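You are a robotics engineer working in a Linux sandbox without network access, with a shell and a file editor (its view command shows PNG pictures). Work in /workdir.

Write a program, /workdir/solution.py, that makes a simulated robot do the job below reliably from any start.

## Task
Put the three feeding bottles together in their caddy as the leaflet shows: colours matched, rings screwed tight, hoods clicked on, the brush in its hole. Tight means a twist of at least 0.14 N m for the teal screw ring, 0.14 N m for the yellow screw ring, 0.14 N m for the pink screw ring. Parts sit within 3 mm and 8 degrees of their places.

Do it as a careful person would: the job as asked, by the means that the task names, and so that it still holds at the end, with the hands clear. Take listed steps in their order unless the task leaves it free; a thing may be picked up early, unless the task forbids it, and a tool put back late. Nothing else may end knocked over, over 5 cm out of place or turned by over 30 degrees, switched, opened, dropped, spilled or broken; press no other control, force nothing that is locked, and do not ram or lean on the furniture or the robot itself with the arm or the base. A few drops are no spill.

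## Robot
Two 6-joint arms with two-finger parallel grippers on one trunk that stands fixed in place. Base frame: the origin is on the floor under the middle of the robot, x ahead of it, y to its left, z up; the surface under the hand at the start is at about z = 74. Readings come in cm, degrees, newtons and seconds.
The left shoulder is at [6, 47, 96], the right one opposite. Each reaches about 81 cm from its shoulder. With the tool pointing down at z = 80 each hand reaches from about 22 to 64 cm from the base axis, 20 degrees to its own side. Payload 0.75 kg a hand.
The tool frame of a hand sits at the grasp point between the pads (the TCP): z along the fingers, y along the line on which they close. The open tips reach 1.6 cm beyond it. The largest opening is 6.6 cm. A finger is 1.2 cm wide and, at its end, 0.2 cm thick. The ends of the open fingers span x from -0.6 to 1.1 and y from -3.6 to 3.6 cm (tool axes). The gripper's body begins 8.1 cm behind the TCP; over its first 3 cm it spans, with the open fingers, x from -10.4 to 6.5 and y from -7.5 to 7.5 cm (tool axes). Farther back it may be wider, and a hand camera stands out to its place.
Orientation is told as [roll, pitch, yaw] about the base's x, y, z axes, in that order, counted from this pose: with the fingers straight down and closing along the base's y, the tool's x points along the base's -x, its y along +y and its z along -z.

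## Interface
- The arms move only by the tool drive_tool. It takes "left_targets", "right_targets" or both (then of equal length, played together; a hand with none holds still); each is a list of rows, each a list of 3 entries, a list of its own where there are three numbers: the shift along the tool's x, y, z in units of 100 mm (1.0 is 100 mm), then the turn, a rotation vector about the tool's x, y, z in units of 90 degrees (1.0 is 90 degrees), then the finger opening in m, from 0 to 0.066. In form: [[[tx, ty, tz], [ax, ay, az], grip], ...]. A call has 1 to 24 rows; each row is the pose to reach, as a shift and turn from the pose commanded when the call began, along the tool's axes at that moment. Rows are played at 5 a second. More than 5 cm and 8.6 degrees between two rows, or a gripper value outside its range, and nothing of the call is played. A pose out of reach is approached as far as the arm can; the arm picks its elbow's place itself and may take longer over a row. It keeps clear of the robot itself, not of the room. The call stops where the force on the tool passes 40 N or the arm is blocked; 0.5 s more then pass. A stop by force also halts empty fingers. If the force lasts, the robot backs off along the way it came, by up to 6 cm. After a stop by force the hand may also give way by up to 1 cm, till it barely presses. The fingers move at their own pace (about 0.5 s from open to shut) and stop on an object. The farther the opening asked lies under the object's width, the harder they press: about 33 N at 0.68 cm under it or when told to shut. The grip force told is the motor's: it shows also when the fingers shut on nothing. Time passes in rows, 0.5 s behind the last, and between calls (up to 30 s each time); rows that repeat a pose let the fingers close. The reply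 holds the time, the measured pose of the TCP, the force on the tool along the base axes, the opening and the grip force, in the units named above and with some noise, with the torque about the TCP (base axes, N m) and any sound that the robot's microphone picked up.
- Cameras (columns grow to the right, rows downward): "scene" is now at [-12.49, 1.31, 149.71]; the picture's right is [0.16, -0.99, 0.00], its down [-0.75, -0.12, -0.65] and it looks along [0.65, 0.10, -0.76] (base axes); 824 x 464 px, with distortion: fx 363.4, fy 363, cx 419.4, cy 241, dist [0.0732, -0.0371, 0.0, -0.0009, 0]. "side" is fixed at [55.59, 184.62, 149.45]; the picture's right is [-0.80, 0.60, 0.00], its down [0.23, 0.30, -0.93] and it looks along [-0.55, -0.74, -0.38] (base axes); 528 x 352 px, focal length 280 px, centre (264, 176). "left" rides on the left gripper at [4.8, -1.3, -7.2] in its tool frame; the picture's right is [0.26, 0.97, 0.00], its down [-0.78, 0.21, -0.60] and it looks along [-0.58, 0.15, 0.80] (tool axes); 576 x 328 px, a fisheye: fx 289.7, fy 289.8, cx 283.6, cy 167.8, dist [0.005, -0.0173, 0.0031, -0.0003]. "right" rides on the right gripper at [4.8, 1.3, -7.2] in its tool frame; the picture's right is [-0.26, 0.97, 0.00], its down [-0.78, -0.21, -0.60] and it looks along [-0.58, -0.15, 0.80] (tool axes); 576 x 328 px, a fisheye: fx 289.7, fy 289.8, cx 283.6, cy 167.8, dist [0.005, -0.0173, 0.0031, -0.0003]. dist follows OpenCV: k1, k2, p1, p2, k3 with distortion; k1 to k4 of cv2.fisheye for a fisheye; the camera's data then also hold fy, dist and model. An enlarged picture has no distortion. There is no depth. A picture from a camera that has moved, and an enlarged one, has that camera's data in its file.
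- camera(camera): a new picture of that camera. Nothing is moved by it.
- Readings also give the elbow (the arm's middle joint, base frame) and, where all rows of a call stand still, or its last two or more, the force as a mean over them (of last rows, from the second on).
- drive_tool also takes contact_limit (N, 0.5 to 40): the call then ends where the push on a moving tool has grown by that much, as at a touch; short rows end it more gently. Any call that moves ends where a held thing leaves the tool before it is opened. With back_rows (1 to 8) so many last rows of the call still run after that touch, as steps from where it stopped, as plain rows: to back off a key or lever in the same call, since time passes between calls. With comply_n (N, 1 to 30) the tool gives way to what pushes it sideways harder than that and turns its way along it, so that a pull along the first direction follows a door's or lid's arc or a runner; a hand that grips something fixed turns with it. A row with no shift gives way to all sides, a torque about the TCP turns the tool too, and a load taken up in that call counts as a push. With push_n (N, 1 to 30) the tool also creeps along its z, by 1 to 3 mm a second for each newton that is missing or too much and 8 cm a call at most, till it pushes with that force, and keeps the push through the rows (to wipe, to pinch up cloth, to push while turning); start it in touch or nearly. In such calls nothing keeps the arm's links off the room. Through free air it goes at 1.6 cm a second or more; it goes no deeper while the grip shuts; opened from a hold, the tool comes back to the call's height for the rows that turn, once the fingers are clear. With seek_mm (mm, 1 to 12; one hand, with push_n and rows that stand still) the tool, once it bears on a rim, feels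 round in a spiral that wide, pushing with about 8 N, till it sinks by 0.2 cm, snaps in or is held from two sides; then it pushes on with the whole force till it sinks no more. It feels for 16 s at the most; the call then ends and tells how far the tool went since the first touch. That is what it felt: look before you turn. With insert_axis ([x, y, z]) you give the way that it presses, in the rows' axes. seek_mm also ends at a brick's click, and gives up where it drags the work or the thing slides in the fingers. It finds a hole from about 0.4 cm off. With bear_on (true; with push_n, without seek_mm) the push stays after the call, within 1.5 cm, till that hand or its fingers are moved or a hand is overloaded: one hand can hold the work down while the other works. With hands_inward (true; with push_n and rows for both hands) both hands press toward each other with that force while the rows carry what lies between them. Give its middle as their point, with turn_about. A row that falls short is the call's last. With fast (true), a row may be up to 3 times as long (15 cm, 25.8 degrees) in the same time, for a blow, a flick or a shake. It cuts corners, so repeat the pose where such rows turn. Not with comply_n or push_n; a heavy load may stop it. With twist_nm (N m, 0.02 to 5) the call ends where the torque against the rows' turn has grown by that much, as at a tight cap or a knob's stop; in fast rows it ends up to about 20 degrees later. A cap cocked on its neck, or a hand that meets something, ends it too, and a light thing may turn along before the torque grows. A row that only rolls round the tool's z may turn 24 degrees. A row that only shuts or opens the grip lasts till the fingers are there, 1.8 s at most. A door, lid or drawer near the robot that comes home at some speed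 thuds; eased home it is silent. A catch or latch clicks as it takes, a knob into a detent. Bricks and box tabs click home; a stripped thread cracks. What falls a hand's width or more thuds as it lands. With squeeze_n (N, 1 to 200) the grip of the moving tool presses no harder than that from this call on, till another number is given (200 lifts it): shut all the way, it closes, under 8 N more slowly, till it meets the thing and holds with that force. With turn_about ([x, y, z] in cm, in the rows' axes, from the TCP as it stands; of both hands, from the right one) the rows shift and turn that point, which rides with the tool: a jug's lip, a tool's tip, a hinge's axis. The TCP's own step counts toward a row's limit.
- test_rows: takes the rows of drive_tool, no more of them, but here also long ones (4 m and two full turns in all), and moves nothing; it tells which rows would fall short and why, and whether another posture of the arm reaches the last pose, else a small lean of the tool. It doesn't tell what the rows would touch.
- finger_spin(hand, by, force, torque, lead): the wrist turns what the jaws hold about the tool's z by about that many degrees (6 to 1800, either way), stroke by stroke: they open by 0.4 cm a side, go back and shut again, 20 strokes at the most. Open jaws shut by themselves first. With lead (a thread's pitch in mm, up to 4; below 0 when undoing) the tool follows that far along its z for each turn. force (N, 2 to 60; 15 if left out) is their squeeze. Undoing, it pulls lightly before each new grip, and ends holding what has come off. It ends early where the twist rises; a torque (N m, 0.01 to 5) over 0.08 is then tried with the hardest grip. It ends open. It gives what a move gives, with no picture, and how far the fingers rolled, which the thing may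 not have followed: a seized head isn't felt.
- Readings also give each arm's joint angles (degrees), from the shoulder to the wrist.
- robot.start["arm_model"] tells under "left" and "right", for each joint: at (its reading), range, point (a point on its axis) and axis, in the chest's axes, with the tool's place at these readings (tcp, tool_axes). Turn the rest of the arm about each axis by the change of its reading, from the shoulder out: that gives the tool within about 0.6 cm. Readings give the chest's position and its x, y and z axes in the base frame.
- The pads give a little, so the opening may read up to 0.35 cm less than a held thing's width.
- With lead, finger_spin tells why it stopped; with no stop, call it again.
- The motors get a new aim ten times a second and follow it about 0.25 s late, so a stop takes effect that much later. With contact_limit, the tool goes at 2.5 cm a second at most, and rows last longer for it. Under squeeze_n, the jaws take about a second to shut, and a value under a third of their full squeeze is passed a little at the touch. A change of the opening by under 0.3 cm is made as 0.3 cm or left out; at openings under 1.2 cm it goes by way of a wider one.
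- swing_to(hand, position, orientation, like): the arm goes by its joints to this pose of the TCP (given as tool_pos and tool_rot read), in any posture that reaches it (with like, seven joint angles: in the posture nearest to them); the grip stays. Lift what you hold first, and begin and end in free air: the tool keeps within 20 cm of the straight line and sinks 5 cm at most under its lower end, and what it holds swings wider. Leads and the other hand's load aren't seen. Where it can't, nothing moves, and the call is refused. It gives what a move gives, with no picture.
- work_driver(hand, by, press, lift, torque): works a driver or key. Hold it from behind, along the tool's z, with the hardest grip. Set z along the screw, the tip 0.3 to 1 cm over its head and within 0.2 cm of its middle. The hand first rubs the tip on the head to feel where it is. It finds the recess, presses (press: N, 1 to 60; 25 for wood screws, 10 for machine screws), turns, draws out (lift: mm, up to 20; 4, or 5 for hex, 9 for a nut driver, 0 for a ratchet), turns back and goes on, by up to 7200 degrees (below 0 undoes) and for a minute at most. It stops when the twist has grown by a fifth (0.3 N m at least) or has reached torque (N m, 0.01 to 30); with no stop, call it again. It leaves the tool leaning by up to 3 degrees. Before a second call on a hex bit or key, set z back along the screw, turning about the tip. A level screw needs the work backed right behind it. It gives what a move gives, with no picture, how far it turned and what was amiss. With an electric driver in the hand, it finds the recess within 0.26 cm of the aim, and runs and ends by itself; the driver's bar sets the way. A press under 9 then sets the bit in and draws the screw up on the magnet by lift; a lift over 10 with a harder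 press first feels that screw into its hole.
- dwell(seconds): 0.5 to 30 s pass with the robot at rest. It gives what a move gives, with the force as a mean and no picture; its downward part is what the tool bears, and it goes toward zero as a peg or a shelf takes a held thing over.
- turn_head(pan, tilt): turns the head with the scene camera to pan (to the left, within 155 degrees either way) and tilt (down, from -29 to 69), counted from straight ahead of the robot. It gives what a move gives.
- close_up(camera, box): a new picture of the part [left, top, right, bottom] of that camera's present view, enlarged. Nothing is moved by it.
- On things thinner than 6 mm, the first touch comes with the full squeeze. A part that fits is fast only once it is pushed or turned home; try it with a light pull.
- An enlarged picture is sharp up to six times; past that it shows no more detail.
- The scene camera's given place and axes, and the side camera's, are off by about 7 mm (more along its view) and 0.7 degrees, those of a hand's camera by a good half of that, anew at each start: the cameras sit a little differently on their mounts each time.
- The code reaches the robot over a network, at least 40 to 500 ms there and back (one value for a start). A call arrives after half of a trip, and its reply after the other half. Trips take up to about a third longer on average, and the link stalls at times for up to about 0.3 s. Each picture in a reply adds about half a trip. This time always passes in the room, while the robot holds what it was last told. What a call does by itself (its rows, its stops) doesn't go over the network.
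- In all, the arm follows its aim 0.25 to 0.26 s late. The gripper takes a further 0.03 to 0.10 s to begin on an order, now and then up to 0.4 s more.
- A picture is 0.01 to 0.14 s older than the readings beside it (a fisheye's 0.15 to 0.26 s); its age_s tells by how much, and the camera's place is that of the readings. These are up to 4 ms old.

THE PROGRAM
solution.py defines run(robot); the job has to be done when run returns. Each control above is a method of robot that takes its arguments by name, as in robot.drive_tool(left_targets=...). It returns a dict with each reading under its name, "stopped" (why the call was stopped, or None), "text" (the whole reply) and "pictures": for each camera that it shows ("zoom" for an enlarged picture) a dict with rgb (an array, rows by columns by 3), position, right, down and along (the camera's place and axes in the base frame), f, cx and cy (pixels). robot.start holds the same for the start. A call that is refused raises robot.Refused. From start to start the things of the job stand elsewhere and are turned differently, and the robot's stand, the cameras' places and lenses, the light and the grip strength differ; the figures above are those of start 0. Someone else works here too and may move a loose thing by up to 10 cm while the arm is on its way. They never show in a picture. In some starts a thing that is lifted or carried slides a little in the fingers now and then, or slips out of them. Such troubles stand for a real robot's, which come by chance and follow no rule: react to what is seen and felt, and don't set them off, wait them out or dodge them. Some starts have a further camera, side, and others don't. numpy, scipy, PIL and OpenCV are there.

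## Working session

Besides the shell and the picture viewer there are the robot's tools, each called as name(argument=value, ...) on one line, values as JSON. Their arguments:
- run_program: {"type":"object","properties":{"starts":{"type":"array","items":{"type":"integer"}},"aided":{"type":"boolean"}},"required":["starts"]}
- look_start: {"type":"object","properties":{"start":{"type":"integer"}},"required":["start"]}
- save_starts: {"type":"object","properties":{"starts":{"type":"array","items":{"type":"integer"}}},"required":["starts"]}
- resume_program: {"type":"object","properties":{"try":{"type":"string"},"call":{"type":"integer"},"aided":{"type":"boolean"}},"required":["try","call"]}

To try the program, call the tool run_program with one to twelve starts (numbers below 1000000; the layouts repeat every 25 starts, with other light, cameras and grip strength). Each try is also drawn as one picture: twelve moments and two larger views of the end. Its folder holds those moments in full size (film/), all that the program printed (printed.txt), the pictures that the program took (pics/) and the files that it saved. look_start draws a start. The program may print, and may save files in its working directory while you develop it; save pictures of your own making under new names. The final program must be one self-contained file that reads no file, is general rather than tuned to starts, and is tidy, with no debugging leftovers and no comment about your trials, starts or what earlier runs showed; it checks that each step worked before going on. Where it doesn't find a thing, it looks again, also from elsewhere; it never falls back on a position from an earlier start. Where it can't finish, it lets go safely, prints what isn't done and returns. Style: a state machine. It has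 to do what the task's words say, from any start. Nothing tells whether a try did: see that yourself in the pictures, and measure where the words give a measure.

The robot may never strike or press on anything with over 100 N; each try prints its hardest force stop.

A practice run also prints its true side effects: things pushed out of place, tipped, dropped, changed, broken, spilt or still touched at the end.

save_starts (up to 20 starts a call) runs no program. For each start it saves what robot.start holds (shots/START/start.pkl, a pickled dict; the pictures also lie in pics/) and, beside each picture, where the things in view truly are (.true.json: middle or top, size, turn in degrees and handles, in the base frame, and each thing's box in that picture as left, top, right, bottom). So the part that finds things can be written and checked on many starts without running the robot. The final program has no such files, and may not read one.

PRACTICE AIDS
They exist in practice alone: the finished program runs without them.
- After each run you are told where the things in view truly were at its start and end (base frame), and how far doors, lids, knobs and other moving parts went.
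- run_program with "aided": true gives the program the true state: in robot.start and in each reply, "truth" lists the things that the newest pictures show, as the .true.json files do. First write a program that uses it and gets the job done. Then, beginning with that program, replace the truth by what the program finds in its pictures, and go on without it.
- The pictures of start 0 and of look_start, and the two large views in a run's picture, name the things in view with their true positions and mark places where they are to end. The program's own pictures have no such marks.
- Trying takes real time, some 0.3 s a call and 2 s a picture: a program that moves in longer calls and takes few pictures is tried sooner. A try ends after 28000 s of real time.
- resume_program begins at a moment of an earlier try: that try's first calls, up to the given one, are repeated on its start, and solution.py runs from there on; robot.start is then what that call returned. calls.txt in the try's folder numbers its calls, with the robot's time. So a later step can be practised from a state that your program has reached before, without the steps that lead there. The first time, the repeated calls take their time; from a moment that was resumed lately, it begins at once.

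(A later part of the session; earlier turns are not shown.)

run_program(starts=[0,1,2,3], aided=true)

```text
start 0: the program ran to its end; ended at 2992 s after 1619 calls; force stops 0; side effects: none; picture: runs/018_start0/film.png
truly, at the start (base frame, cm): teal feeding bottle middle [40.5, 35.3, 80.4], turned 12.0 degrees; vent tube middle [32.1, 26.1, 76.3], turned -54.0 degrees; bottle teat middle [27.5, 2.9, 77.0], turned 100.0 degrees; yellow feeding bottle middle [57.8, 29.1, 80.4], turned -167.0 degrees; vent tube middle [56.0, 38.3, 77.7], turned -57.0 degrees; bottle teat middle [33.8, 34.8, 77.0], turned -97.0 degrees; pink feeding bottle middle [46.3, 20.1, 80.4], turned 60.0 degrees; vent tube middle [59.6, 8.9, 75.7], turned 51.0 degrees; bottle teat middle [39.0, -1.7, 77.0], turned 107.0 degrees; teat brush middle [33.5, -13.0, 80.9], turned -90.0 degrees; teal screw ring middle [49.7, -21.0, 76.3], turned 115.0 degrees; teal teat hood middle [42.5, -31.8, 77.1], turned -55.0 degrees; yellow screw ring middle [28.1, -20.2, 76.3], turned 105.0 degrees; yellow teat hood middle [49.4, -41.9, 76.1], turned 116.0 degrees; pink screw ring middle [39.6, -23.1, 76.3], turned -112.0 degrees; pink teat hood middle [56.7, -32.9, 77.1], turned 59.0 degrees
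truly, at the end (base frame, cm): teal feeding bottle middle [48.5, 10.5, 81.1], turned 165.0 degrees; vent tube middle [48.5, 1.8, 84.0], turned 20.0 degrees; bottle teat middle [48.5, 10.5, 88.8], turned -77.0 degrees; yellow feeding bottle middle [48.5, 1.9, 81.1], turned 121.0 degrees; vent tube middle [48.5, -6.5, 84.0], turned 23.0 degrees; bottle teat middle [48.5, -6.5, 88.8], turned 38.0 degrees; pink feeding bottle middle [48.5, -6.5, 81.1], turned 45.0 degrees; vent tube middle [48.5, 10.4, 84.0], turned 89.0 degrees; bottle teat middle [48.5, 1.8, 88.8], turned 71.0 degrees; teat brush middle [33.5, -13.0, 80.9], turned -90.0 degrees; teal screw ring middle [48.5, 10.5, 86.7], turned 90.0 degrees; teal teat hood middle [42.4, -31.8, 77.1], turned -56.0 degrees; yellow screw ring middle [48.5, 1.9, 86.7], turned -11.0 degrees; yellow teat hood middle [48.5, 1.9, 89.4], turned -179.0 degrees; pink screw ring middle [48.5, -6.5, 86.7], turned 144.0 degrees; pink teat hood middle [48.5, -6.5, 89.4], turned 83.0 degrees
Setback: there is no room for the right hand at the yellow ring
Setback: the yellow hood does not go into its place
Not done: teal hood, orange brush
calls 1619 time 2992 cpu 105 views 307

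start 1: the program ran to its end; ended at 2183 s after 1282 calls; force stops 0; side effects: none; picture: runs/018_start1/film.png
truly, at the start (base frame, cm): teal feeding bottle middle [49.6, 29.4, 80.4], turned -151.0 degrees; vent tube middle [43.7, 36.8, 76.3], turned 117.0 degrees; bottle teat middle [38.4, 1.1, 77.0], turned -165.0 degrees; yellow feeding bottle middle [61.2, 39.9, 80.4], turned -54.0 degrees; vent tube middle [35.8, 35.6, 75.8], turned 118.0 degrees; bottle teat middle [50.0, -3.5, 77.0], turned 94.0 degrees; pink feeding bottle middle [45.4, 45.4, 79.4], turned -90.0 degrees; vent tube middle [67.9, 24.7, 76.3], turned -24.0 degrees; bottle teat middle [45.6, 6.1, 77.0], turned -73.0 degrees; teat brush middle [43.5, -8.0, 80.9], turned -90.0 degrees; teal screw ring middle [61.9, -15.9, 76.3], turned 113.0 degrees; teal teat hood middle [45.6, -33.4, 76.7], turned 94.0 degrees; yellow screw ring middle [37.9, -8.6, 76.3], turned 165.0 degrees; yellow teat hood middle [43.2, -17.5, 77.1], turned 68.0 degrees; pink screw ring middle [35.5, 9.4, 76.1], turned -36.0 degrees; pink teat hood middle [62.1, -30.6, 77.1], turned 88.0 degrees
truly, at the end (base frame, cm): teal feeding bottle middle [58.5, 15.3, 81.1], turned 125.0 degrees; vent tube middle [58.5, 15.3, 84.0], turned 102.0 degrees; bottle teat middle [58.4, -1.6, 88.8], turned -121.0 degrees; yellow feeding bottle middle [58.4, 7.0, 81.1], turned -85.0 degrees; vent tube middle [58.4, -1.6, 84.0], turned 29.0 degrees; pink feeding bottle middle [58.3, -1.6, 81.1], turned 29.0 degrees; vent tube middle [58.4, 6.9, 84.0], turned 37.0 degrees; bottle teat middle [58.5, 15.4, 88.8], turned 7.0 degrees; teat brush middle [58.3, -8.2, 81.6], turned -2.0 degrees; teal screw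 ring middle [58.5, 15.3, 86.7], turned -148.0 degrees; teal teat hood middle [58.5, 15.3, 89.4], turned -91.0 degrees; yellow screw ring middle [58.4, 7.0, 86.7], turned -154.0 degrees; yellow teat hood middle [58.4, 7.0, 89.4], turned -42.0 degrees; pink screw ring middle [58.3, -1.6, 86.7], turned -142.0 degrees; pink teat hood middle [58.3, -1.6, 89.4], turned 25.0 degrees
Setback: the fingers missed the tan teat
Setback: the orange brush is not where it was
The three bottles and the brush are in the caddy.
calls 1282 time 2183 cpu 67 views 183

start 2: the program ran to its end; ended at 2457 s after 1427 calls; force stops 0; side effects: none; picture: runs/018_start2/film.png
truly, at the start (base frame, cm): teal feeding bottle middle [35.8, 30.7, 79.4], turned 28.0 degrees; vent tube middle [45.0, -7.9, 76.3], turned -10.0 degrees; bottle teat middle [37.3, 6.0, 77.0], turned 168.0 degrees; yellow feeding bottle middle [72.8, 24.9, 76.6], turned 88.0 degrees; vent tube middle [43.8, 28.9, 77.7], turned -53.0 degrees; bottle teat middle [29.9, -13.2, 76.5], turned -106.0 degrees; pink feeding bottle middle [35.0, 21.8, 80.4], turned -7.0 degrees; vent tube middle [61.4, -10.2, 76.3], turned -176.0 degrees; bottle teat middle [36.6, -5.9, 77.0], turned 62.0 degrees; teat brush middle [38.5, -23.0, 80.9], turned -90.0 degrees; teal screw ring middle [57.1, -34.2, 76.3], turned -166.0 degrees; teal teat hood middle [43.7, -26.2, 77.1], turned 91.0 degrees; yellow screw ring middle [30.9, -24.4, 76.2], turned 87.0 degrees; yellow teat hood middle [36.8, -39.4, 77.1], turned -64.0 degrees; pink screw ring middle [50.4, -42.8, 76.3], turned -66.0 degrees; pink teat hood middle [59.4, -45.0, 77.1], turned 8.0 degrees
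truly, at the end (base frame, cm): teal feeding bottle middle [53.8, 0.4, 81.1], turned 164.0 degrees; vent tube middle [53.7, -16.6, 84.0], turned 17.0 degrees; bottle teat middle [46.9, -6.0, 76.2], turned 133.0 degrees; yellow feeding bottle middle [53.8, -8.0, 81.1], turned 137.0 degrees; vent tube middle [53.9, 0.3, 84.0], turned 122.0 degrees; bottle teat middle [53.9, 0.4, 88.8], turned 180.0 degrees; pink feeding bottle middle [53.7, -16.6, 81.1], turned 58.0 degrees; vent tube middle [53.7, -8.1, 84.0], turned 71.0 degrees; bottle teat middle [53.7, -8.1, 88.8], turned 46.0 degrees; teat brush middle [38.5, -23.0, 80.9], turned -90.0 degrees; teal screw ring middle [57.1, -34.2, 76.3], turned -166.0 degrees; teal teat hood middle [43.7, -26.2, 77.1], turned 91.0 degrees; yellow screw ring middle [30.8, -24.4, 76.2], turned 88.0 degrees; yellow teat hood middle [36.8, -39.4, 77.1], turned -64.0 degrees; pink screw ring middle [50.4, -42.8, 76.3], turned -66.0 degrees; pink teat hood middle [59.4, -45.0, 77.1], turned 8.0 degrees
Setback: the yellow bottle does not go into its place
Setback: the yellow bottle does not go into its place
Setback: the fingers missed the purple vent
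Setback: the tan teat does not sit in its place
Setback: the right arm was stopped: stopped in row 4 (right hand): the held thing left the tool; the commanded pose is now the measured one
Setback: the right arm was stopped: stopped in row 11 (right hand): the held thing left the tool; the commanded pose is now the measured one
Not done: tan teat, teal ring, yellow ring, pink ring, teal hood, yellow hood, pink hood, orange brush
calls 1427 time 2457 cpu 102 views 299

start 3: the program ran to its end; ended at 2973 s after 1615 calls; force stops 0; side effects: none; picture: runs/018_start3/film.png
truly, at the start (base frame, cm): teal feeding bottle middle [49.5, 44.0, 79.4], turned 25.0 degrees; vent tube middle [49.8, -0.4, 76.3], turned -174.0 degrees; bottle teat middle [48.9, 9.8, 77.0], turned 135.0 degrees; yellow feeding bottle middle [66.6, 49.2, 76.6], turned -179.0 degrees; vent tube middle [40.3, 43.3, 77.7], turned 120.0 degrees; bottle teat middle [34.9, 14.2, 76.5], turned 66.0 degrees; pink feeding bottle middle [37.6, 34.8, 80.4], turned -76.0 degrees; vent tube middle [59.7, 41.2, 77.7], turned -15.0 degrees; bottle teat middle [56.8, -17.4, 77.0], turned 11.0 degrees; teat brush middle [43.5, -8.0, 80.9], turned -90.0 degrees; teal screw ring middle [68.6, -10.2, 76.3], turned 82.0 degrees; teal teat hood middle [37.7, -33.0, 76.7], turned 162.0 degrees; yellow screw ring middle [45.5, -24.5, 76.3], turned -88.0 degrees; yellow teat hood middle [37.9, -23.0, 77.1], turned -43.0 degrees; pink screw ring middle [53.2, -35.7, 75.3], turned 25.0 degrees; pink teat hood middle [72.7, -30.8, 76.1], turned 168.0 degrees
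truly, at the end (base frame, cm): teal feeding bottle middle [58.6, 15.2, 81.1], turned 161.0 degrees; vent tube middle [58.5, -1.8, 84.0], turned 66.0 degrees; bottle teat middle [58.4, 6.6, 88.8], turned 147.0 degrees; yellow feeding bottle middle [58.5, 6.6, 81.1], turned 64.0 degrees; vent tube middle [58.6, 15.1, 84.0], turned -102.0 degrees; bottle teat middle [58.5, 15.2, 88.8], turned -132.0 degrees; pink feeding bottle middle [58.5, -1.8, 81.1], turned 88.0 degrees; vent tube middle [58.5, 6.6, 84.0], turned -130.0 degrees; bottle teat middle [58.5, -1.8, 88.8], turned -82.0 degrees; teat brush middle [43.4, -8.0, 80.9], turned -90.0 degrees; teal screw ring middle [71.0, -8.5, 76.0], turned 84.0 degrees; teal teat hood middle [37.6, -33.0, 76.7], turned 163.0 degrees; yellow screw ring middle [58.5, 6.6, 86.7], turned -156.0 degrees; yellow teat hood middle [37.8, -23.0, 77.1], turned -43.0 degrees; pink screw ring middle [58.5, -1.8, 86.7], turned -76.0 degrees; pink teat hood middle [72.7, -30.8, 76.1], turned 168.0 degrees
Setback: the fingers missed the tan teat
Setback: the fingers missed the tan teat
Setback: the fingers missed the teal ring
Setback: the fingers missed the teal ring
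Not done: teal ring, teal hood, yellow hood, pink hood, orange brush
calls 1615 time 2973 cpu 91 views 290
```

```bash
cd /workdir; grep -v STATE runs/018_start0/notes.txt | grep -v "follow" | cut -c1-210 | head -150
```

```text
[147 267s] lost []
[147 267s] move purple vent left 100 0 0.8 hole None [35.   15.06 75.41]
[161 321s] gripped 0.63 of 0.8 miss 0.08 [0.09 0.08 0.03]
[164 324s] in hand [ 3.8  -0.01  0.33] [-0.97  0.    0.23] moved [ 0.   -0.01 -0.18] 3.1 share 0.94 cover 1.00 gap 0.63
[168 333s] in hand [ 3.79 -0.02  0.37] [-0.98  0.01  0.21] moved [-0.01 -0.01  0.04] 0.8 share 0.97 cover 0.94 gap 0.63
[177 342s] peck -0.3 miss 0.11 lag 0.03 [ 0.09 -0.19  0.03] [-5.8, 4.2, 8.1]
[181 347s] move teal bottle left 35 0 5.4 hole 0 [48.19 10.5  75.75]
[196 370s] gripped 5.22 of 5.4 miss 0.07 [ 0.06 -0.02  0.1 ]
[199 372s] in hand [3.81 0.02 5.78] [-0.56  0.   -0.83] moved [-0.02  0.02  0.16] 0.5 share 0.89 cover 0.97 gap 5.22
[203 384s] in hand [ 3.82 -0.    5.78] [-0.56  0.01 -0.83] moved [ 0.01 -0.03 -0.  ] 0.4 share 0.79 cover 0.97 gap 5.22
[207 389s] peck 1.5 miss 0.03 lag 0.20 [0.11 0.09 1.7 ] [-0.9, 0.8, 1.7]
[208 391s] peck -0.3 miss 0.03 lag -0.03 [ 0.15  0.04 -0.03] [1.4, 0.5, 5.2]
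[212 396s] in place? teal bottle [-0.01 -0.02  0.06] across 0.05 tilt 1.5 share 0.42 cover 0.95 sight 0.61
[212 396s] move yellow bottle left 25 0 5.4 hole 1 [48.24  2.   75.75]
[226 420s] gripped 5.22 of 5.4 miss 0.03 [0.09 0.02 0.04]
[229 423s] in hand [3.04 0.08 6.26] [-0.43 -0.01 -0.9 ] moved [-0.02  0.08  0.23] 0.6 share 0.86 cover 0.99 gap 5.22
[233 431s] in hand [3.06 0.04 6.34] [-0.44  0.   -0.9 ] moved [ 0.02 -0.04  0.08] 0.6 share 0.78 cover 0.94 gap 5.22
[236 434s] peck 1.5 miss 0.02 lag 0.10 [ 0.01 -0.04  1.6 ] [1.1, -1.4, 2.9]
[237 436s] peck -0.3 miss 0.02 lag -0.03 [ 0.04 -0.08 -0.03] [0.8, 0.0, 4.3]
[241 441s] in place? yellow bottle [0.09 0.01 0.05] across 0.11 tilt 1.8 share 0.44 cover 0.91 sight 0.60
[241 441s] move pink bottle left 45 0 5.4 hole 2 [48.28 -6.5  75.75]
[255 468s] gripped 5.25 of 5.4 miss 0.02 [ 0.16 -0.07  0.05]
[258 470s] in hand [4.84 0.09 4.83] [-0.71 -0.01 -0.7 ] moved [-0.04  0.09  0.26] 0.7 share 0.86 cover 0.97 gap 5.25
[262 479s] in hand [4.84 0.1  4.82] [-0.71 -0.01 -0.7 ] moved [ 0.    0.01 -0.01] 0.3 share 0.86 cover 0.99 gap 5.25
[272 489s] peck 1.5 miss 0.03 lag -0.21 [0.04 0.09 1.29] [1.4, -2.5, 1.5]
[273 491s] peck -0.3 miss 0.03 lag 0.16 [ 0.03 -0.02  0.16] [-4.5, 8.4, 6.6]
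[277 496s] in place? pink bottle [ 0.12 -0.05  0.03] across 0.11 tilt 0.2 share 0.46 cover 1.00 sight 0.72
[284 510s] caddy [array([-0.07,  0.13,  0.02]), array([-0.02, -0.  , -0.07])]
[284 510s] in place? teal bottle [-0.03  0.03  0.02] across 0.05 tilt 1.5 share 0.32 cover 0.97 sight 1.08
[284 510s] in place? yellow bottle [-0.06 -0.03  0.06] across 0.06 tilt 1.8 share 0.32 cover 0.85 sight 1.06
[284 510s] in place? pink bottle [ 0.   -0.01  0.05] across 0.04 tilt 1.0 share 0.38 cover 0.97 sight 1.22
[284 510s] move purple vent right 45 0 2.1 hole 0 [48.19 10.5  80.35]
[297 534s] gripped 1.96 of 2.1 miss 0.03 [ 0.11 -0.05  0.05]
[300 537s] in hand [5.52 0.01 6.36] [-0.71  0.01 -0.7 ] moved [-0.03  0.01  0.1 ] 0.5 share 0.93 cover 0.95 gap 1.96
[305 550s] in hand [5.52 0.05 6.38] [-0.71  0.01 -0.7 ] moved [-0.    0.04  0.01] 0.4 share 0.75 cover 0.90 gap 1.96
[310 557s] peck -0.3 miss 0.04 lag -0.01 [ 0.04  0.11 -0.01] [1.4, 2.7, 3.4]
[314 562s] in place? purple vent [0.02 0.09 0.02] across 0.08 tilt 0.7 share 0.78 cover 0.94 sight 0.87
[314 562s] move purple vent left 45 180 2.1 hole 1 [48.24  2.   80.35]
[331 597s] gripped 1.96 of 2.1 miss 0.11 [-0.09 -0.07 -0.07]
[334 599s] in hand [-5.37  0.02  6.26] [ 0.72  0.01 -0.7 ] moved [-0.11  0.02 -0.01] 0.9 share 0.96 cover 0.84 gap 1.96
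[338 610s] in hand [-5.41 -0.    6.15] [ 0.73  0.   -0.68] moved [-0.04 -0.02 -0.11] 1.1 share 0.97 cover 0.90 gap 1.96
[343 617s] peck -0.3 miss 0.03 lag -0.00 [ 0.1  -0.04 -0.  ] [0.1, -0.4, 4.5]
[347 623s] in place? purple vent [ 0.13  0.04 -0.03] across 0.13 tilt 0.5 share 0.94 cover 0.97 sight 0.97
[347 623s] move purple vent left 35 0 2.1 hole 2 [48.28 -6.5  80.35]
[361 648s] gripped 1.96 of 2.1 miss 0.09 [ 0.06 -0.04  0.08]
[364 651s] in hand [4.31 0.28 7.33] [-0.56 -0.04 -0.83] moved [-0.19  0.28  0.12] 2.2 share 0.80 cover 0.92 gap 1.96
[368 659s] in hand [4.34 0.28 7.38] [-0.57 -0.04 -0.82] moved [ 0.03 -0.    0.05] 0.7 share 0.92 cover 0.98 gap 1.96
[371 664s] peck -0.3 miss 0.06 lag 0.03 [0.03 0.01 0.03] [-3.9, 4.4, 5.5]
[375 669s] in place? purple vent [ 0.01 -0.09  0.04] across 0.09 tilt 1.1 share 0.90 cover 0.96 sight 0.95
[382 684s] caddy [array([-0.12,  0.17,  0.03]), array([-0.02,  0.  , -0.06])]
[382 684s] in place? purple vent [ 0.07  0.06 -0.03] across 0.08 tilt 1.5 share 0.81 cover 0.94 sight 0.93
[382 684s] in place? purple vent [0.08 0.05 0.06] across 0.11 tilt 0.3 share 0.71 cover 0.92 sight 1.71
[382 684s] in place? purple vent [-0.09 -0.07  0.11] across 0.14 tilt 2.2 share 0.74 cover 0.92 sight 1.34
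[382 684s] move tan teat right 25 0 2.96 hole 1 [48.24  2.   86.85]
[394 706s] gripped 2.52 of 2.96 miss 0.01 [-0.01  0.08 -0.01]
[397 708s] in hand [ 0.91 -0.06  2.09] [-0.43  0.01 -0.9 ] moved [ 0.01 -0.06  0.04] 1.0 share 0.44 cover 0.88 gap 2.52
[400 713s] in hand [ 0.89 -0.12  2.1 ] [-0.42  0.04 -0.91] moved [-0.02 -0.06  0.01] 1.5 share 0.46 cover 0.89 gap 2.52
[404 717s] peck 0.3 miss 0.03 lag 0.75 [0.11 0.19 1.05] [-0.4, 1.1, 6.2]
[408 722s] peck 0.3 miss 0.06 lag 0.73 [0.1  0.1  1.03] [11.8, 12.0, 1.1]
[412 726s] peck 0.3 miss 0.03 lag 0.71 [0.16 0.17 1.01] [0.1, 1.5, 7.7]
[415 730s] peck 0.3 miss 0.02 lag 0.59 [0.22 0.27 0.89] [3.8, 4.6, 9.2]
[419 734s] peck 0.3 miss 0.06 lag 0.31 [0.12 0.21 0.61] [6.6, 7.9, 7.9]
[420 736s] peck -0.3 miss 0.06 lag -0.11 [ 0.04  0.13 -0.11] [3.5, 4.3, 4.1]
[424 741s] in place? tan teat [-0.01  0.06 -0.  ] across 0.05 tilt 0.1 share 0.87 cover 0.99 sight 1.00
[424 741s] move tan teat left 25 0 2.96 hole 0 [48.19 10.5  86.85]
[442 774s] gripped 2.52 of 2.96 miss 0.08 [-0.07 -0.02  0.05]
[445 777s] in hand [0.82 0.1  2.19] [-0.46 -0.01 -0.89] moved [-0.07  0.1   0.06] 3.2 share 0.51 cover 0.89 gap 2.52
[449 787s] in hand [0.78 0.16 2.22] [-0.44 -0.03 -0.9 ] moved [-0.04  0.06  0.03] 1.5 share 0.37 cover 0.91 gap 2.52
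[453 792s] peck 0.3 miss 0.04 lag 0.37 [0.18 0.04 0.67] [-2.6, 2.5, 4.9]
[458 797s] peck 0.3 miss 0.03 lag 0.07 [0.06 0.01 0.37] [0.0, 0.1, 2.3]
[459 798s] peck -0.3 miss 0.03 lag -0.05 [ 0.08  0.02 -0.05] [0.1, 0.4, 5.5]
[463 803s] in place? tan teat [ 0.04 -0.09  0.02] across 0.09 tilt 0.3 share 0.78 cover 0.97 sight 1.00
[463 803s] move tan teat left 35 0 2.96 hole 2 [48.28 -6.5  86.85]
[478 828s] gripped 2.59 of 2.96 miss 0.09 [-0.02 -0.05  0.13]
[481 831s] in hand [1.14 0.09 2.2 ] [-0.57 -0.01 -0.82] moved [-0.04  0.09  0.13] 0.9 share 0.50 cover 0.91 gap 2.59
[486 844s] in hand [1.1  0.24 2.18] [-0.54 -0.06 -0.84] moved [-0.04  0.15 -0.01] 3.2 share 0.42 cover 0.91 gap 2.59
[495 853s] peck 0.3 miss 0.06 lag 0.67 [ 0.03 -0.13  0.97] [-7.5, 9.6, 6.5]
[500 858s] peck 0.3 miss 0.02 lag 0.42 [ 0.13 -0.05  0.72] [-9.1, 10.2, 3.8]
[503 862s] peck 0.3 miss 0.06 lag 0.27 [0.1  0.06 0.57] [-7.6, 11.0, 2.2]
[504 863s] peck -0.3 miss 0.06 lag 0.56 [ 0.21 -0.09  0.56] [0.3, -1.5, 7.4]
[509 868s] peck 0.3 miss 0.01 lag 0.24 [ 0.03 -0.15  0.54] [5.0, -6.3, 7.1]
[510 869s] peck -0.3 miss 0.01 lag 0.25 [ 0.1  -0.12  0.25] [-5.3, 5.1, 6.0]
[514 874s] in place? tan teat [ 0.07 -0.09  0.09] across 0.14 tilt 0.7 share 0.94 cover 0.97 sight 1.00
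[521 888s] caddy [array([-0.11,  0.19,  0.04]), array([-0.02, -0.  , -0.07])]
[521 888s] in place? tan teat [ 0.03 -0.03  0.06] across 0.07 tilt 0.2 share 0.79 cover 0.96 sight 1.32
[521 888s] in place? tan teat [-0.04  0.04  0.07] across 0.08 tilt 0.3 share 0.75 cover 0.97 sight 2.00
[521 888s] in place? tan teat [ 0.13 -0.05  0.05] across 0.14 tilt 0.4 share 0.79 cover 0.96 sight 1.96
[521 888s] move teal ring right 45 0 5.16 hole 0 [48.19 10.5  86.  ]
[533 908s] gripped 5.03 of 5.16 miss 0.04 [ 0.16  0.06 -0.04]
[536 911s] in hand [1.31 0.09 1.65] [-0.72 -0.01 -0.69] moved [ 0.12  0.09 -0.04] 1.5 share 0.50 cover 0.94 gap 5.03
[540 919s] in hand [1.22 0.09 1.83] [-0.7  -0.02 -0.71] moved [-0.09  0.    0.18] 1.4 share 0.59 cover 0.96 gap 5.03
[544 925s] peck 0.4 miss 0.03 lag 0.10 [0.   0.08 0.5 ] [1.5, 1.9, 3.1]
[545 926s] peck -0.3 miss 0.03 lag -0.10 [ 0.01  0.08 -0.1 ] [2.5, 3.5, 4.2]
[549 931s] in place? teal ring [ 0.02  0.05 -0.04] across 0.01 tilt 0.2 share 0.65 cover 0.98 sight 0.82
[549 931s] screw left 0 0 25
[558 956s] stroke 10 turned 0.0 T 0.03 F [-7.6, 7.1, 11.6] defl [ 0.22  0.79 -0.12 -0.25 -0.02 -0.34] off [ 0.01  0.03 -0.06] 
[565 974s] stroke 21 turned 120.0 T 0.05 F [-7.5, 7.0, 22.0] defl [ 0.28  1.09 -0.63 -0.25  0.31 -0.34] off [ 0.    0.11 -0.04] 
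[573 994s] stroke 21 turned 240.0 T 0.02 F [-2.1, 3.1, 23.3] defl [ 0.27  0.71 -0.09 -0.02 -0.2  -0.14] off [-0.03  0.09 -0.14] 
[580 1012s] stroke 21 turned 360.0 T 0.07 F [-7.1, 6.1, 23.0] defl [ 0.17  0.71 -0.03 -0.22 -0.44 -0.14] off [-0.12  0.09 -0.11] 
[587 1030s] stroke 21 turned 480.0 T 0.03 F [-7.3, 6.5, 22.1] defl [ 0.27  0.97 -0.56 -0.22  0.26 -0.44] off [ 0.    0.12 -0.12] 
[595 1050s] stroke 21 turned 600.0 T 0.14 F [-8.4, 5.9, 22.1] defl [ 0.18  1.06 -0.58 -0.16  0.24 -0.84] off [-0.04  0.07 -0.04] 
[602 1068s] stroke 21 turned 720.0 T 0.21 F [-1.8, 2.1, 24.8] defl [ 0.36  0.97 -0.32 -0.2  -0.05 -1.24] off [-0.01  0.11  0.01] 
[610 1087s] stroke 21 turned 840.0 T 0.15 F [-1.9, 2.0, 23.0] defl [ 0.25  0.57  0.01 -0.23 -0.2  -0.84] off [-0.01  0.09 -0.23] 
[617 1105s] stroke 21 turned 960.0 T 0.13 F [-8.4, 6.9, 22.9] defl [ 0.26  1.15 -0.81 -0.23  0.36 -0.74] off [-0.04  0.14 -0.07] 
[625 1124s] stroke 25 turned 1080.0 T 0.15 F [-8.6, 8.8, 25.8] defl [ 0.37  1.13 -0.76 -0.29  0.28 -1.04] off [-0.07  0.12 -0.07] 
[632 1143s] stroke 25 turned 1200.0 T 0.2 F [-3.5, 3.5, 27.9] defl [ 0.25  1.12 -0.75 -0.23  0.29 -1.04] off [-0.05  0.14 -0.08] 
[639 1161s] stroke 25 turned 1320.0 T 0.22 F [1.8, -1.3, 24.7] defl [ 0.27 -0.02  0.1  -0.32 -0.26 -1.04] off [-0.1   0.16 -0.78] 
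[647 1175s] in place? teal ring [-0.09  0.2  -0.11] across 0.18 tilt 2.2 share 0.78 cover 0.90 sight 0.90
[647 1175s] screwed 1 True
[647 1175s] move yellow ring right 25 0 5.16 hole 1 [48.24  2.   86.  ]
[663 1208s] gripped 5.0 of 5.16 miss 0.03 [-0.   -0.03 -0.05]
[666 1210s] in hand [0.7  0.08 2.14] [-0.34 -0.   -0.94] moved [-0.06  0.08  0.16] 4.9 share 0.41 cover 0.77 gap 5.0
[666 1210s] SETBACK there is no room for the right hand at the yellow ring
[669 1214s] in hand [0.68 0.06 2.16] [-0.33  0.   -0.94] moved [-0.02 -0.02  0.03] 0.4 share 0.45 cover 0.78 gap 5.0
[673 1223s] in hand [0.85 0.08 1.96] [-0.42 -0.   -0.91] moved [ 0.17  0.03 -0.21] 5.3 share 0.76 cover 0.92 gap 5.0
[676 1226s] in hand [0.87 0.08 1.93] [-0.43 -0.   -0.9 ] moved [ 0.02 -0.   -0.03] 0.5 share 0.82 cover 0.92 gap 5.0
[680 1231s] peck -0.3 miss 0.07 lag -0.00 [ 0.07  0.17 -0.  ] [-5.3, -7.6, 5.8]
[684 1236s] move yellow ring right 25 0 5.16 hole 1 [48.24  2.   86.  ]
[696 1256s] gripped 5.0 of 5.16 miss 0.05 [-0.01  0.11 -0.  ]
[699 1259s] in hand [0.88 0.09 1.96] [-0.43 -0.01 -0.9 ] moved [-0.01  0.09 -0.  ] 0.6 share 0.80 cover 0.90 gap 5.0
[702 1265s] in hand [0.88 0.1  1.97] [-0.43 -0.   -0.9 ] moved [-0.    0.01  0.  ] 0.4 share 0.68 cover 0.90 gap 5.0
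[710 1274s] peck 0.4 miss 0.02 lag 0.06 [ 0.02 -0.05  0.46] [-1.3, -1.6, 2.5]
[711 1275s] peck -0.3 miss 0.02 lag 0.01 [0.02 0.05 0.01] [2.2, 1.5, 3.4]
[715 1280s] in place? yellow ring [-0.07 -0.04  0.01] across 0.05 tilt 0.8 share 0.63 cover 0.92 sight 0.79
[715 1280s] screw left 20 0 20
[723 1303s] stroke 10 turned 0.0 T 0.02 F [-7.6, 4.9, 11.9] defl [-0.19  0.85 -0.12  0.16 -0.1   0.34] off [-0.07 -0.01 -0.06] 
[729 1319s] stroke 21 turned 95.0 T 0.04 F [-6.7, 5.1, 20.0] defl [-0.31  1.18 -0.8   0.53  0.2   0.3 ] off [-0.16  0.09 -0.14] 
[735 1334s] stroke 21 turned 190.0 T 0.07 F [-5.9, 4.7, 19.6] defl [-0.26  1.01 -0.61  0.47 -0.02  0.27] off [-0.16  0.12 -0.22] 
[741 1350s] stroke 21 turned 285.0 T 0.04 F [-6.9, 4.8, 21.5] defl [-0.26  1.2  -0.95  0.29  0.34  0.43] off [-0.17  0.07 -0.18] 
[747 1366s] stroke 21 turned 380.0 T 0.1 F [-6.3, 3.9, 20.1] defl [-0.24  1.   -0.53  0.22 -0.09  0.4 ] off [-0.2   0.07 -0.16] 
[753 1382s] stroke 21 turned 475.0 T 0.06 F [-7.1, 5.5, 23.0] defl [-0.22  1.29 -0.98  0.39  0.15  0.16] off [-0.17  0.17 -0.12] 
[759 1397s] stroke 21 turned 570.0 T 0.12 F [-8.0, 5.6, 21.5] defl [-0.19  1.31 -1.16  0.22  0.36  0.73] off [-0.18  0.15 -0.18] 
[765 1413s] stroke 21 turned 665.0 T 0.17 F [-6.3, 5.2, 19.3] defl [-0.21  1.13 -1.26  0.51  0.46 -0.31] off [-0.16  0.24 -0.45] 
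[771 1429s] stroke 21 turned 760.0 T 0.22 F [-6.8, 5.1, 21.7] defl [-0.1   1.27 -1.    0.14  0.28 -0.53] off [-0.11  0.17 -0.12] 
[777 1445s] stroke 21 turned 855.0 T 0.21 F [-6.3, 4.5, 20.0] defl [-0.23  0.65 -0.3   0.33 -0.1  -0.13] off [-0.15  0.09 -0.42] 
[783 1461s] stroke 21 turned 950.0 T 0.18 F [-8.3, 5.6, 21.8] defl [-0.23  1.1  -0.68  0.23 -0.01 -0.43] off [-0.2   0.09 -0.14] 
[789 1476s] stroke 21 turned 1045.0 T 0.14 F [-6.0, 4.0, 22.5] defl [-0.11  0.97 -0.43  0.06 -0.24 -0.03] off [-0.15  0.14 -0.14] 
[795 1492s] stroke 25 turned 1140.0 T 0.19 F [-7.5, 4.5, 22.1] defl [-0.01  0.61 -0.77  0.51 -0.14 -0.93] off [-0.11  0.45 -0.79] 
[801 1508s] stroke 25 turned 1235.0 T 0.27 F [-6.9, 6.9, 23.2] defl [-0.17  1.16 -1.3   0.43  0.41 -0.43] off [-0.18  0.27 -0.45] 
[807 1524s] stroke 25 turned 1330.0 T 0.16 F [-6.0, 4.0, 26.3] defl [-0.18  0.97 -0.65  0.34 -0.14 -0.53] off [-0.19  0.2  -0.3 ] 
[813 1540s] stroke 25 turned 1425.0 T 0.25 F [-7.3, 5.2, 22.6] defl [-0.15  0.73 -0.73  0.5  -0.12 -0.53] off [-0.18  0.32 -0.63] 
[819 1547s] in place? yellow ring [ 0.01 -0.06 -0.01] across 0.04 tilt 1.4 share 0.71 cover 0.97 sight 0.76
[819 1547s] screwed 2 True
[819 1547s] move pink ring right 25 0 5.16 hole 2 [48.28 -6.5  86.  ]
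[836 1576s] gripped 5.07 of 5.16 miss 0.02 [-0.02  0.05  0.19]
[839 1579s] in hand [0.96 0.05 2.4 ] [-0.46 -0.   -0.89] moved [0.03 0.05 0.25] 2.2 share 0.54 cover 0.90 gap 5.07
[843 1588s] in hand [0.94 0.1  2.13] [-0.42 -0.01 -0.91] moved [-0.02  0.05 -0.27] 2.4 share 0.69 cover 0.98 gap 5.07
[846 1591s] in hand [0.94 0.1  2.13] [-0.42 -0.01 -0.91] moved [0. 0. 0.] 0.1 share 0.69 cover 0.98 gap 5.07
[855 1601s] peck 0.4 miss 0.05 lag 0.19 [0.02 0.1  0.59] [2.3, 2.1, 2.3]
[856 1602s] peck -0.3 miss 0.05 lag 0.33 [0.13 0.21 0.33] [0.5, 0.5, 7.0]
```

View /workdir/runs/018_start1/film.png

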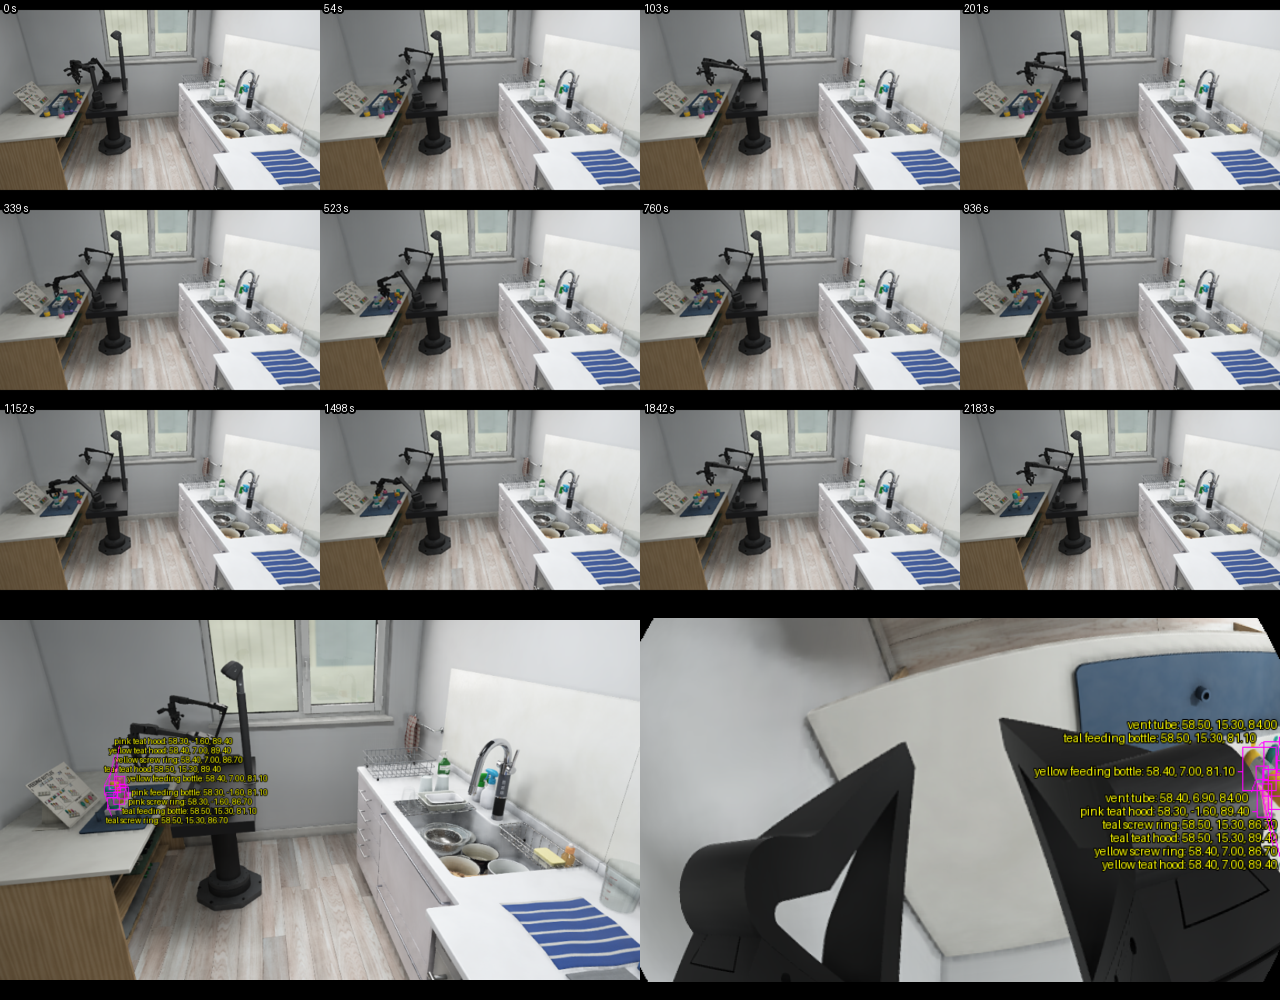

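```bash
cd /workdir/runs && for s in 0 1 2 3; do ls -l --time-style=full-iso 018_start$s | awk '{print $7,$9}' | tr '\n' ' '; echo; ls -l --time-style=full-iso 018_start$s/pics | awk '{print $7,$9}' | sed -n '2p;100p;200p;$p'; done; for r in 008_start0 008_start11 009_start0 010_start0 011_start0; do ls -l --time-style=full-iso $r | awk '{print $7,$9}' | tr '\n' ' '; echo; tail -1 $r/printed.txt; done; head -5 018_start0/calls.txt; du -sh 018_start0; df -h /workdir | tail -1
```

```text
  00:00:00.000000000 calls.txt 09:00:47.850270337 film 00:00:00.000000000 film.png 08:58:46.686275779 log.pkl 08:58:46.688017648 notes.txt 08:58:31.834863856 pics 08:58:46.688017648 printed.txt 07:49:46.715206138 solution.py 
00:00:00.000000000 000_left.json
00:00:00.000000000 1175_zoom.json
00:00:00.000000000 1343_zoom.json
00:00:00.000000000 921_zoom.png
  00:00:00.000000000 calls.txt 08:46:04.534310006 film 00:00:00.000000000 film.png 08:44:11.706315073 log.pkl 08:44:11.718823530 notes.txt 08:44:07.830183492 pics 08:44:11.718823530 printed.txt 07:49:44.729742841 solution.py 
00:00:00.000000000 000_left.json
00:00:00.000000000 1201_zoom.json
00:00:00.000000000 226_zoom.json
00:00:00.000000000 993_zoom.png
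  00:00:00.000000000 calls.txt 08:37:58.998331811 film 00:00:00.000000000 film.png 08:35:55.378337363 log.pkl 08:35:55.386209966 notes.txt 08:35:44.130419042 pics 08:35:55.386209966 printed.txt 07:49:47.911250281 solution.py 
00:00:00.000000000 000_left.json
00:00:00.000000000 1074_zoom.json
00:00:00.000000000 1225_zoom.json
00:00:00.000000000 939_zoom.png
  00:00:00.000000000 calls.txt 08:58:07.890277521 film 00:00:00.000000000 film.png 08:55:24.822284844 log.pkl 08:55:24.837320808 notes.txt 08:55:12.033150381 pics 08:55:24.837320808 printed.txt 07:49:46.398460057 solution.py 
00:00:00.000000000 000_left.json
00:00:00.000000000 1242_zoom.json
00:00:00.000000000 1393_zoom.json
00:00:00.000000000 995_zoom.png
  00:00:00.000000000 calls.txt 05:36:20.358821257 film 00:00:00.000000000 film.png 05:36:00.792072159 log.pkl 05:36:00.793478060 notes.txt 05:35:24.858049376 pics 05:36:00.793478060 printed.txt 05:30:19.290865506 solution.py 
calls 146 time 261 cpu 32 views 44
  00:00:00.000000000 calls.txt 05:38:20.894815844 film 00:00:00.000000000 film.png 05:37:59.714816795 log.pkl 05:37:59.716214851 notes.txt 05:37:19.956350979 pics 05:37:59.716214851 printed.txt 05:32:21.336286113 solution.py 
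calls 144 time 262 cpu 25 views 44
  00:00:00.000000000 calls.txt 06:09:44.254731264 film 00:00:00.000000000 film.png 06:09:11.158732750 log.pkl 06:09:11.161720607 notes.txt 06:09:10.693054498 pics 06:09:11.161720607 printed.txt 05:58:17.061677851 solution.py 
calls 300 time 550 cpu 54 views 76
  00:00:00.000000000 calls.txt 06:12:43.518723213 film 00:00:00.000000000 film.png 06:12:35.500524563 log.pkl 06:12:35.500639661 notes.txt 06:11:31.040762757 pics 06:12:35.500639661 printed.txt 06:12:35.498692361 probe.pkl 06:11:30.689754416 solution.py 
calls 262 time 4 cpu 1 views 0
  00:00:00.000000000 calls.txt 06:31:04.674673762 film 00:00:00.000000000 film.png 06:30:12.802676091 log.pkl 06:30:12.805696758 notes.txt 06:30:12.678032799 pics 06:30:12.805696758 printed.txt 06:14:17.392428902 solution.py 
calls 483 time 854 cpu 14 views 36
1 1.6 s swing_to
2 3.5 s swing_to
3 7.8 s drive_tool
4 8.8 s dwell
5 9.0 s close_up
154M	018_start0
/dev/vda        252G  3.1G   79G   4% /
```

```bash
cd /workdir && grep -v STATE runs/018_start0/notes.txt | grep -v "follow" | cut -c1-190 | tail -n +151 | grep -v "stroke" | head -90
```

```text
[860 1607s] in place? pink ring [-0.06  0.13  0.06] across 0.15 tilt 0.4 share 0.73 cover 0.96 sight 0.80
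[860 1607s] screw right 10 0 25
[950 1839s] in place? pink ring [-0.07  0.21  0.01] across 0.20 tilt 1.0 share 0.64 cover 0.95 sight 0.79
[950 1839s] screwed 0 True
[957 1854s] caddy [array([-0.12,  0.06, -0.4 ]), array([-0.19,  0.24, -0.29])]
[957 1854s] in place? teal ring [-0.02  0.04  0.07] across 0.09 tilt 1.8 share 0.60 cover 0.96 sight 1.51
[957 1854s] in place? yellow ring [ 0.15 -0.13  0.04] across 0.20 tilt 0.8 share 0.53 cover 0.90 sight 1.54
[957 1854s] in place? pink ring [ 0.11 -0.01  0.04] across 0.11 tilt 1.7 share 0.66 cover 0.98 sight 1.50
[957 1854s] move yellow hood right 25 0 5.1 hole 1 [48.08  2.15 87.45]
[974 1884s] gripped 5.0 of 5.1 miss 0.22 [ 0.13 -0.01 -0.21]
[977 1886s] in hand [0.7  0.05 2.39] [-0.4   0.   -0.92] moved [-0.03  0.05  0.31] 0.7 share 0.59 cover 0.85 gap 5.0
[981 1896s] in hand [0.75 0.11 2.05] [-0.39 -0.01 -0.92] moved [ 0.06  0.06 -0.34] 1.1 share 0.49 cover 0.82 gap 5.0
[984 1899s] in hand [0.75 0.12 2.05] [-0.39 -0.03 -0.92] moved [ 0.    0.01 -0.  ] 1.0 share 0.48 cover 0.84 gap 5.0
[987 1904s] peck -0.3 miss 0.03 lag 0.69 [0.25 0.24 0.69] [6.6, 6.7, 13.1]
[991 1909s] peck -0.3 miss 0.02 lag 0.55 [0.16 0.15 0.55] [4.3, 4.2, 10.4]
[996 1914s] peck -0.3 miss 0.05 lag 0.78 [0.16 0.28 0.78] [1.4, 0.9, 8.1]
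[1000 1919s] peck -0.3 miss 0.03 lag 0.35 [0.31 0.05 0.35] [6.7, 7.4, 11.4]
[1009 1927s] peck -0.3 miss 0.03 lag 0.55 [0.09 0.08 0.55] [11.4, 14.4, 1.4]
[1012 1931s] peck -0.3 miss 0.05 lag 0.51 [0.34 0.09 0.51] [8.4, 9.3, 11.7]
[1018 1937s] peck -0.3 miss 0.02 lag 0.90 [0.28 0.2  0.9 ] [3.2, 3.4, 9.0]
[1025 1944s] peck -0.3 miss 0.03 lag 0.43 [-0.03  0.33  0.43] [3.4, 5.5, 9.3]
[1030 1950s] peck -0.3 miss 0.03 lag 0.86 [0.25 0.3  0.86] [2.5, 4.2, 9.3]
[1034 1954s] peck -0.3 miss 0.05 lag 0.65 [0.19 0.08 0.65] [11.7, 13.9, 2.3]
[1039 1959s] peck -0.3 miss 0.05 lag 0.77 [0.23 0.33 0.77] [0.5, -0.7, 8.2]
[1040 1960s] SETBACK the yellow hood does not go into its place
[1044 1965s] in hand [0.78 0.14 2.04] [-0.44 -0.04 -0.9 ] moved [ 0.03  0.02 -0.02] 3.4 share 0.38 cover 0.81 gap 4.96
[1047 1970s] in hand [0.82 0.14 2.  ] [-0.46 -0.05 -0.88] moved [ 0.04  0.   -0.04] 1.7 share 0.70 cover 0.92 gap 4.96
[1051 1975s] peck -0.3 miss 0.05 lag 0.02 [0.06 0.16 0.02] [-3.0, -7.1, 4.3]
[1055 1981s] move yellow hood left 25 0 5.1 hole 1 [48.08  2.15 87.45]
[1071 2013s] gripped 4.96 of 5.1 miss 0.04 [-0.08 -0.03  0.05]
[1074 2016s] in hand [0.92 0.04 2.55] [-0.43  0.   -0.9 ] moved [-0.07  0.04  0.29] 1.4 share 0.64 cover 0.87 gap 4.96
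[1078 2027s] in hand [0.95 0.03 2.66] [-0.45  0.01 -0.89] moved [ 0.04 -0.01  0.11] 1.3 share 0.65 cover 0.89 gap 4.96
[1083 2034s] peck -0.3 miss 0.03 lag 0.17 [ 0.18 -0.09  0.17] [0.3, -1.0, 6.3]
[1084 2035s] push 6 [ 0.   -0.01 -0.02] [0.6, 0.6, 10.0] 
[1085 2036s] push 10 [-0.07  0.09 -0.18] [-4.8, 4.2, 11.7] 
[1086 2037s] push 14 [-0.19  0.23 -0.19] [6.7, -6.4, 9.8] 
[1087 2038s] push 18 [-0.2   0.25 -0.23] [0.2, 0.0, 20.8] 
[1088 2039s] push 22 [-0.23  0.25 -0.27] [-1.9, 1.6, 21.7] 
[1089 2040s] push 26 [-0.32  0.39 -0.32] [-1.6, 2.7, 26.9] 
[1094 2047s] in place? yellow hood [ 0.04 -0.04  0.11] across 0.12 tilt 0.1 share 0.45 cover 0.86 sight 1.00
[1099 2054s] push 6 [-0.02  0.05 -0.04] [-2.0, 2.2, 10.5] 
[1100 2055s] push 10 [-0.04  0.03 -0.08] [-5.2, 5.9, 12.3] 
[1101 2056s] push 14 [-0.19  0.28 -0.05] [5.8, -5.2, 12.2] 
[1102 2057s] push 18 [-0.16  0.24 -0.22] [-5.6, 5.6, 18.7] snap
[1104 2060s] pressed True
[1104 2060s] move pink hood right 25 0 5.1 hole 2 [48.07 -6.35 87.45]
[1118 2086s] gripped 4.96 of 5.1 miss 0.04 [-0.    0.03 -0.04]
[1121 2089s] in hand [0.92 0.1  2.15] [-0.42 -0.01 -0.91] moved [-0.02  0.1  -0.03] 0.4 share 0.96 cover 0.99 gap 4.96
[1124 2095s] in hand [0.91 0.1  2.16] [-0.43 -0.01 -0.9 ] moved [-0.01  0.    0.01] 0.4 share 0.57 cover 0.97 gap 4.96
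[1128 2100s] peck -0.3 miss 0.03 lag 0.51 [0.24 0.16 0.51] [1.6, 2.3, 11.5]
[1132 2105s] peck -0.3 miss 0.03 lag 0.59 [0.23 0.25 0.59] [0.0, 0.1, 11.7]
[1136 2109s] peck -0.3 miss 0.06 lag 0.19 [0.16 0.17 0.19] [1.2, 1.2, 5.8]
[1137 2110s] push 6 [ 0.03 -0.06 -0.06] [-2.0, -2.6, 9.5] 
[1138 2111s] push 10 [-0.01 -0.08 -0.1 ] [-4.1, -4.6, 11.0] 
[1139 2112s] push 14 [-0.08 -0.13 -0.06] [3.1, 1.9, 7.8] 
[1140 2113s] push 18 [-0.15 -0.26 -0.06] [9.4, 7.7, 13.1] 
[1141 2114s] push 22 [-0.15 -0.25 -0.25] [-2.5, -2.7, 20.3] snap
[1146 2122s] in place? pink hood [0.1  0.01 0.07] across 0.12 tilt 1.1 share 0.49 cover 0.90 sight 1.00
[1196 2205s] lost []
[1248 2295s] lost []
[1300 2387s] lost []
[1352 2483s] lost []
[1404 2580s] lost []
[1457 2683s] lost []
[1511 2795s] lost []
[1563 2873s] lost []
[1617 2981s] lost []
```

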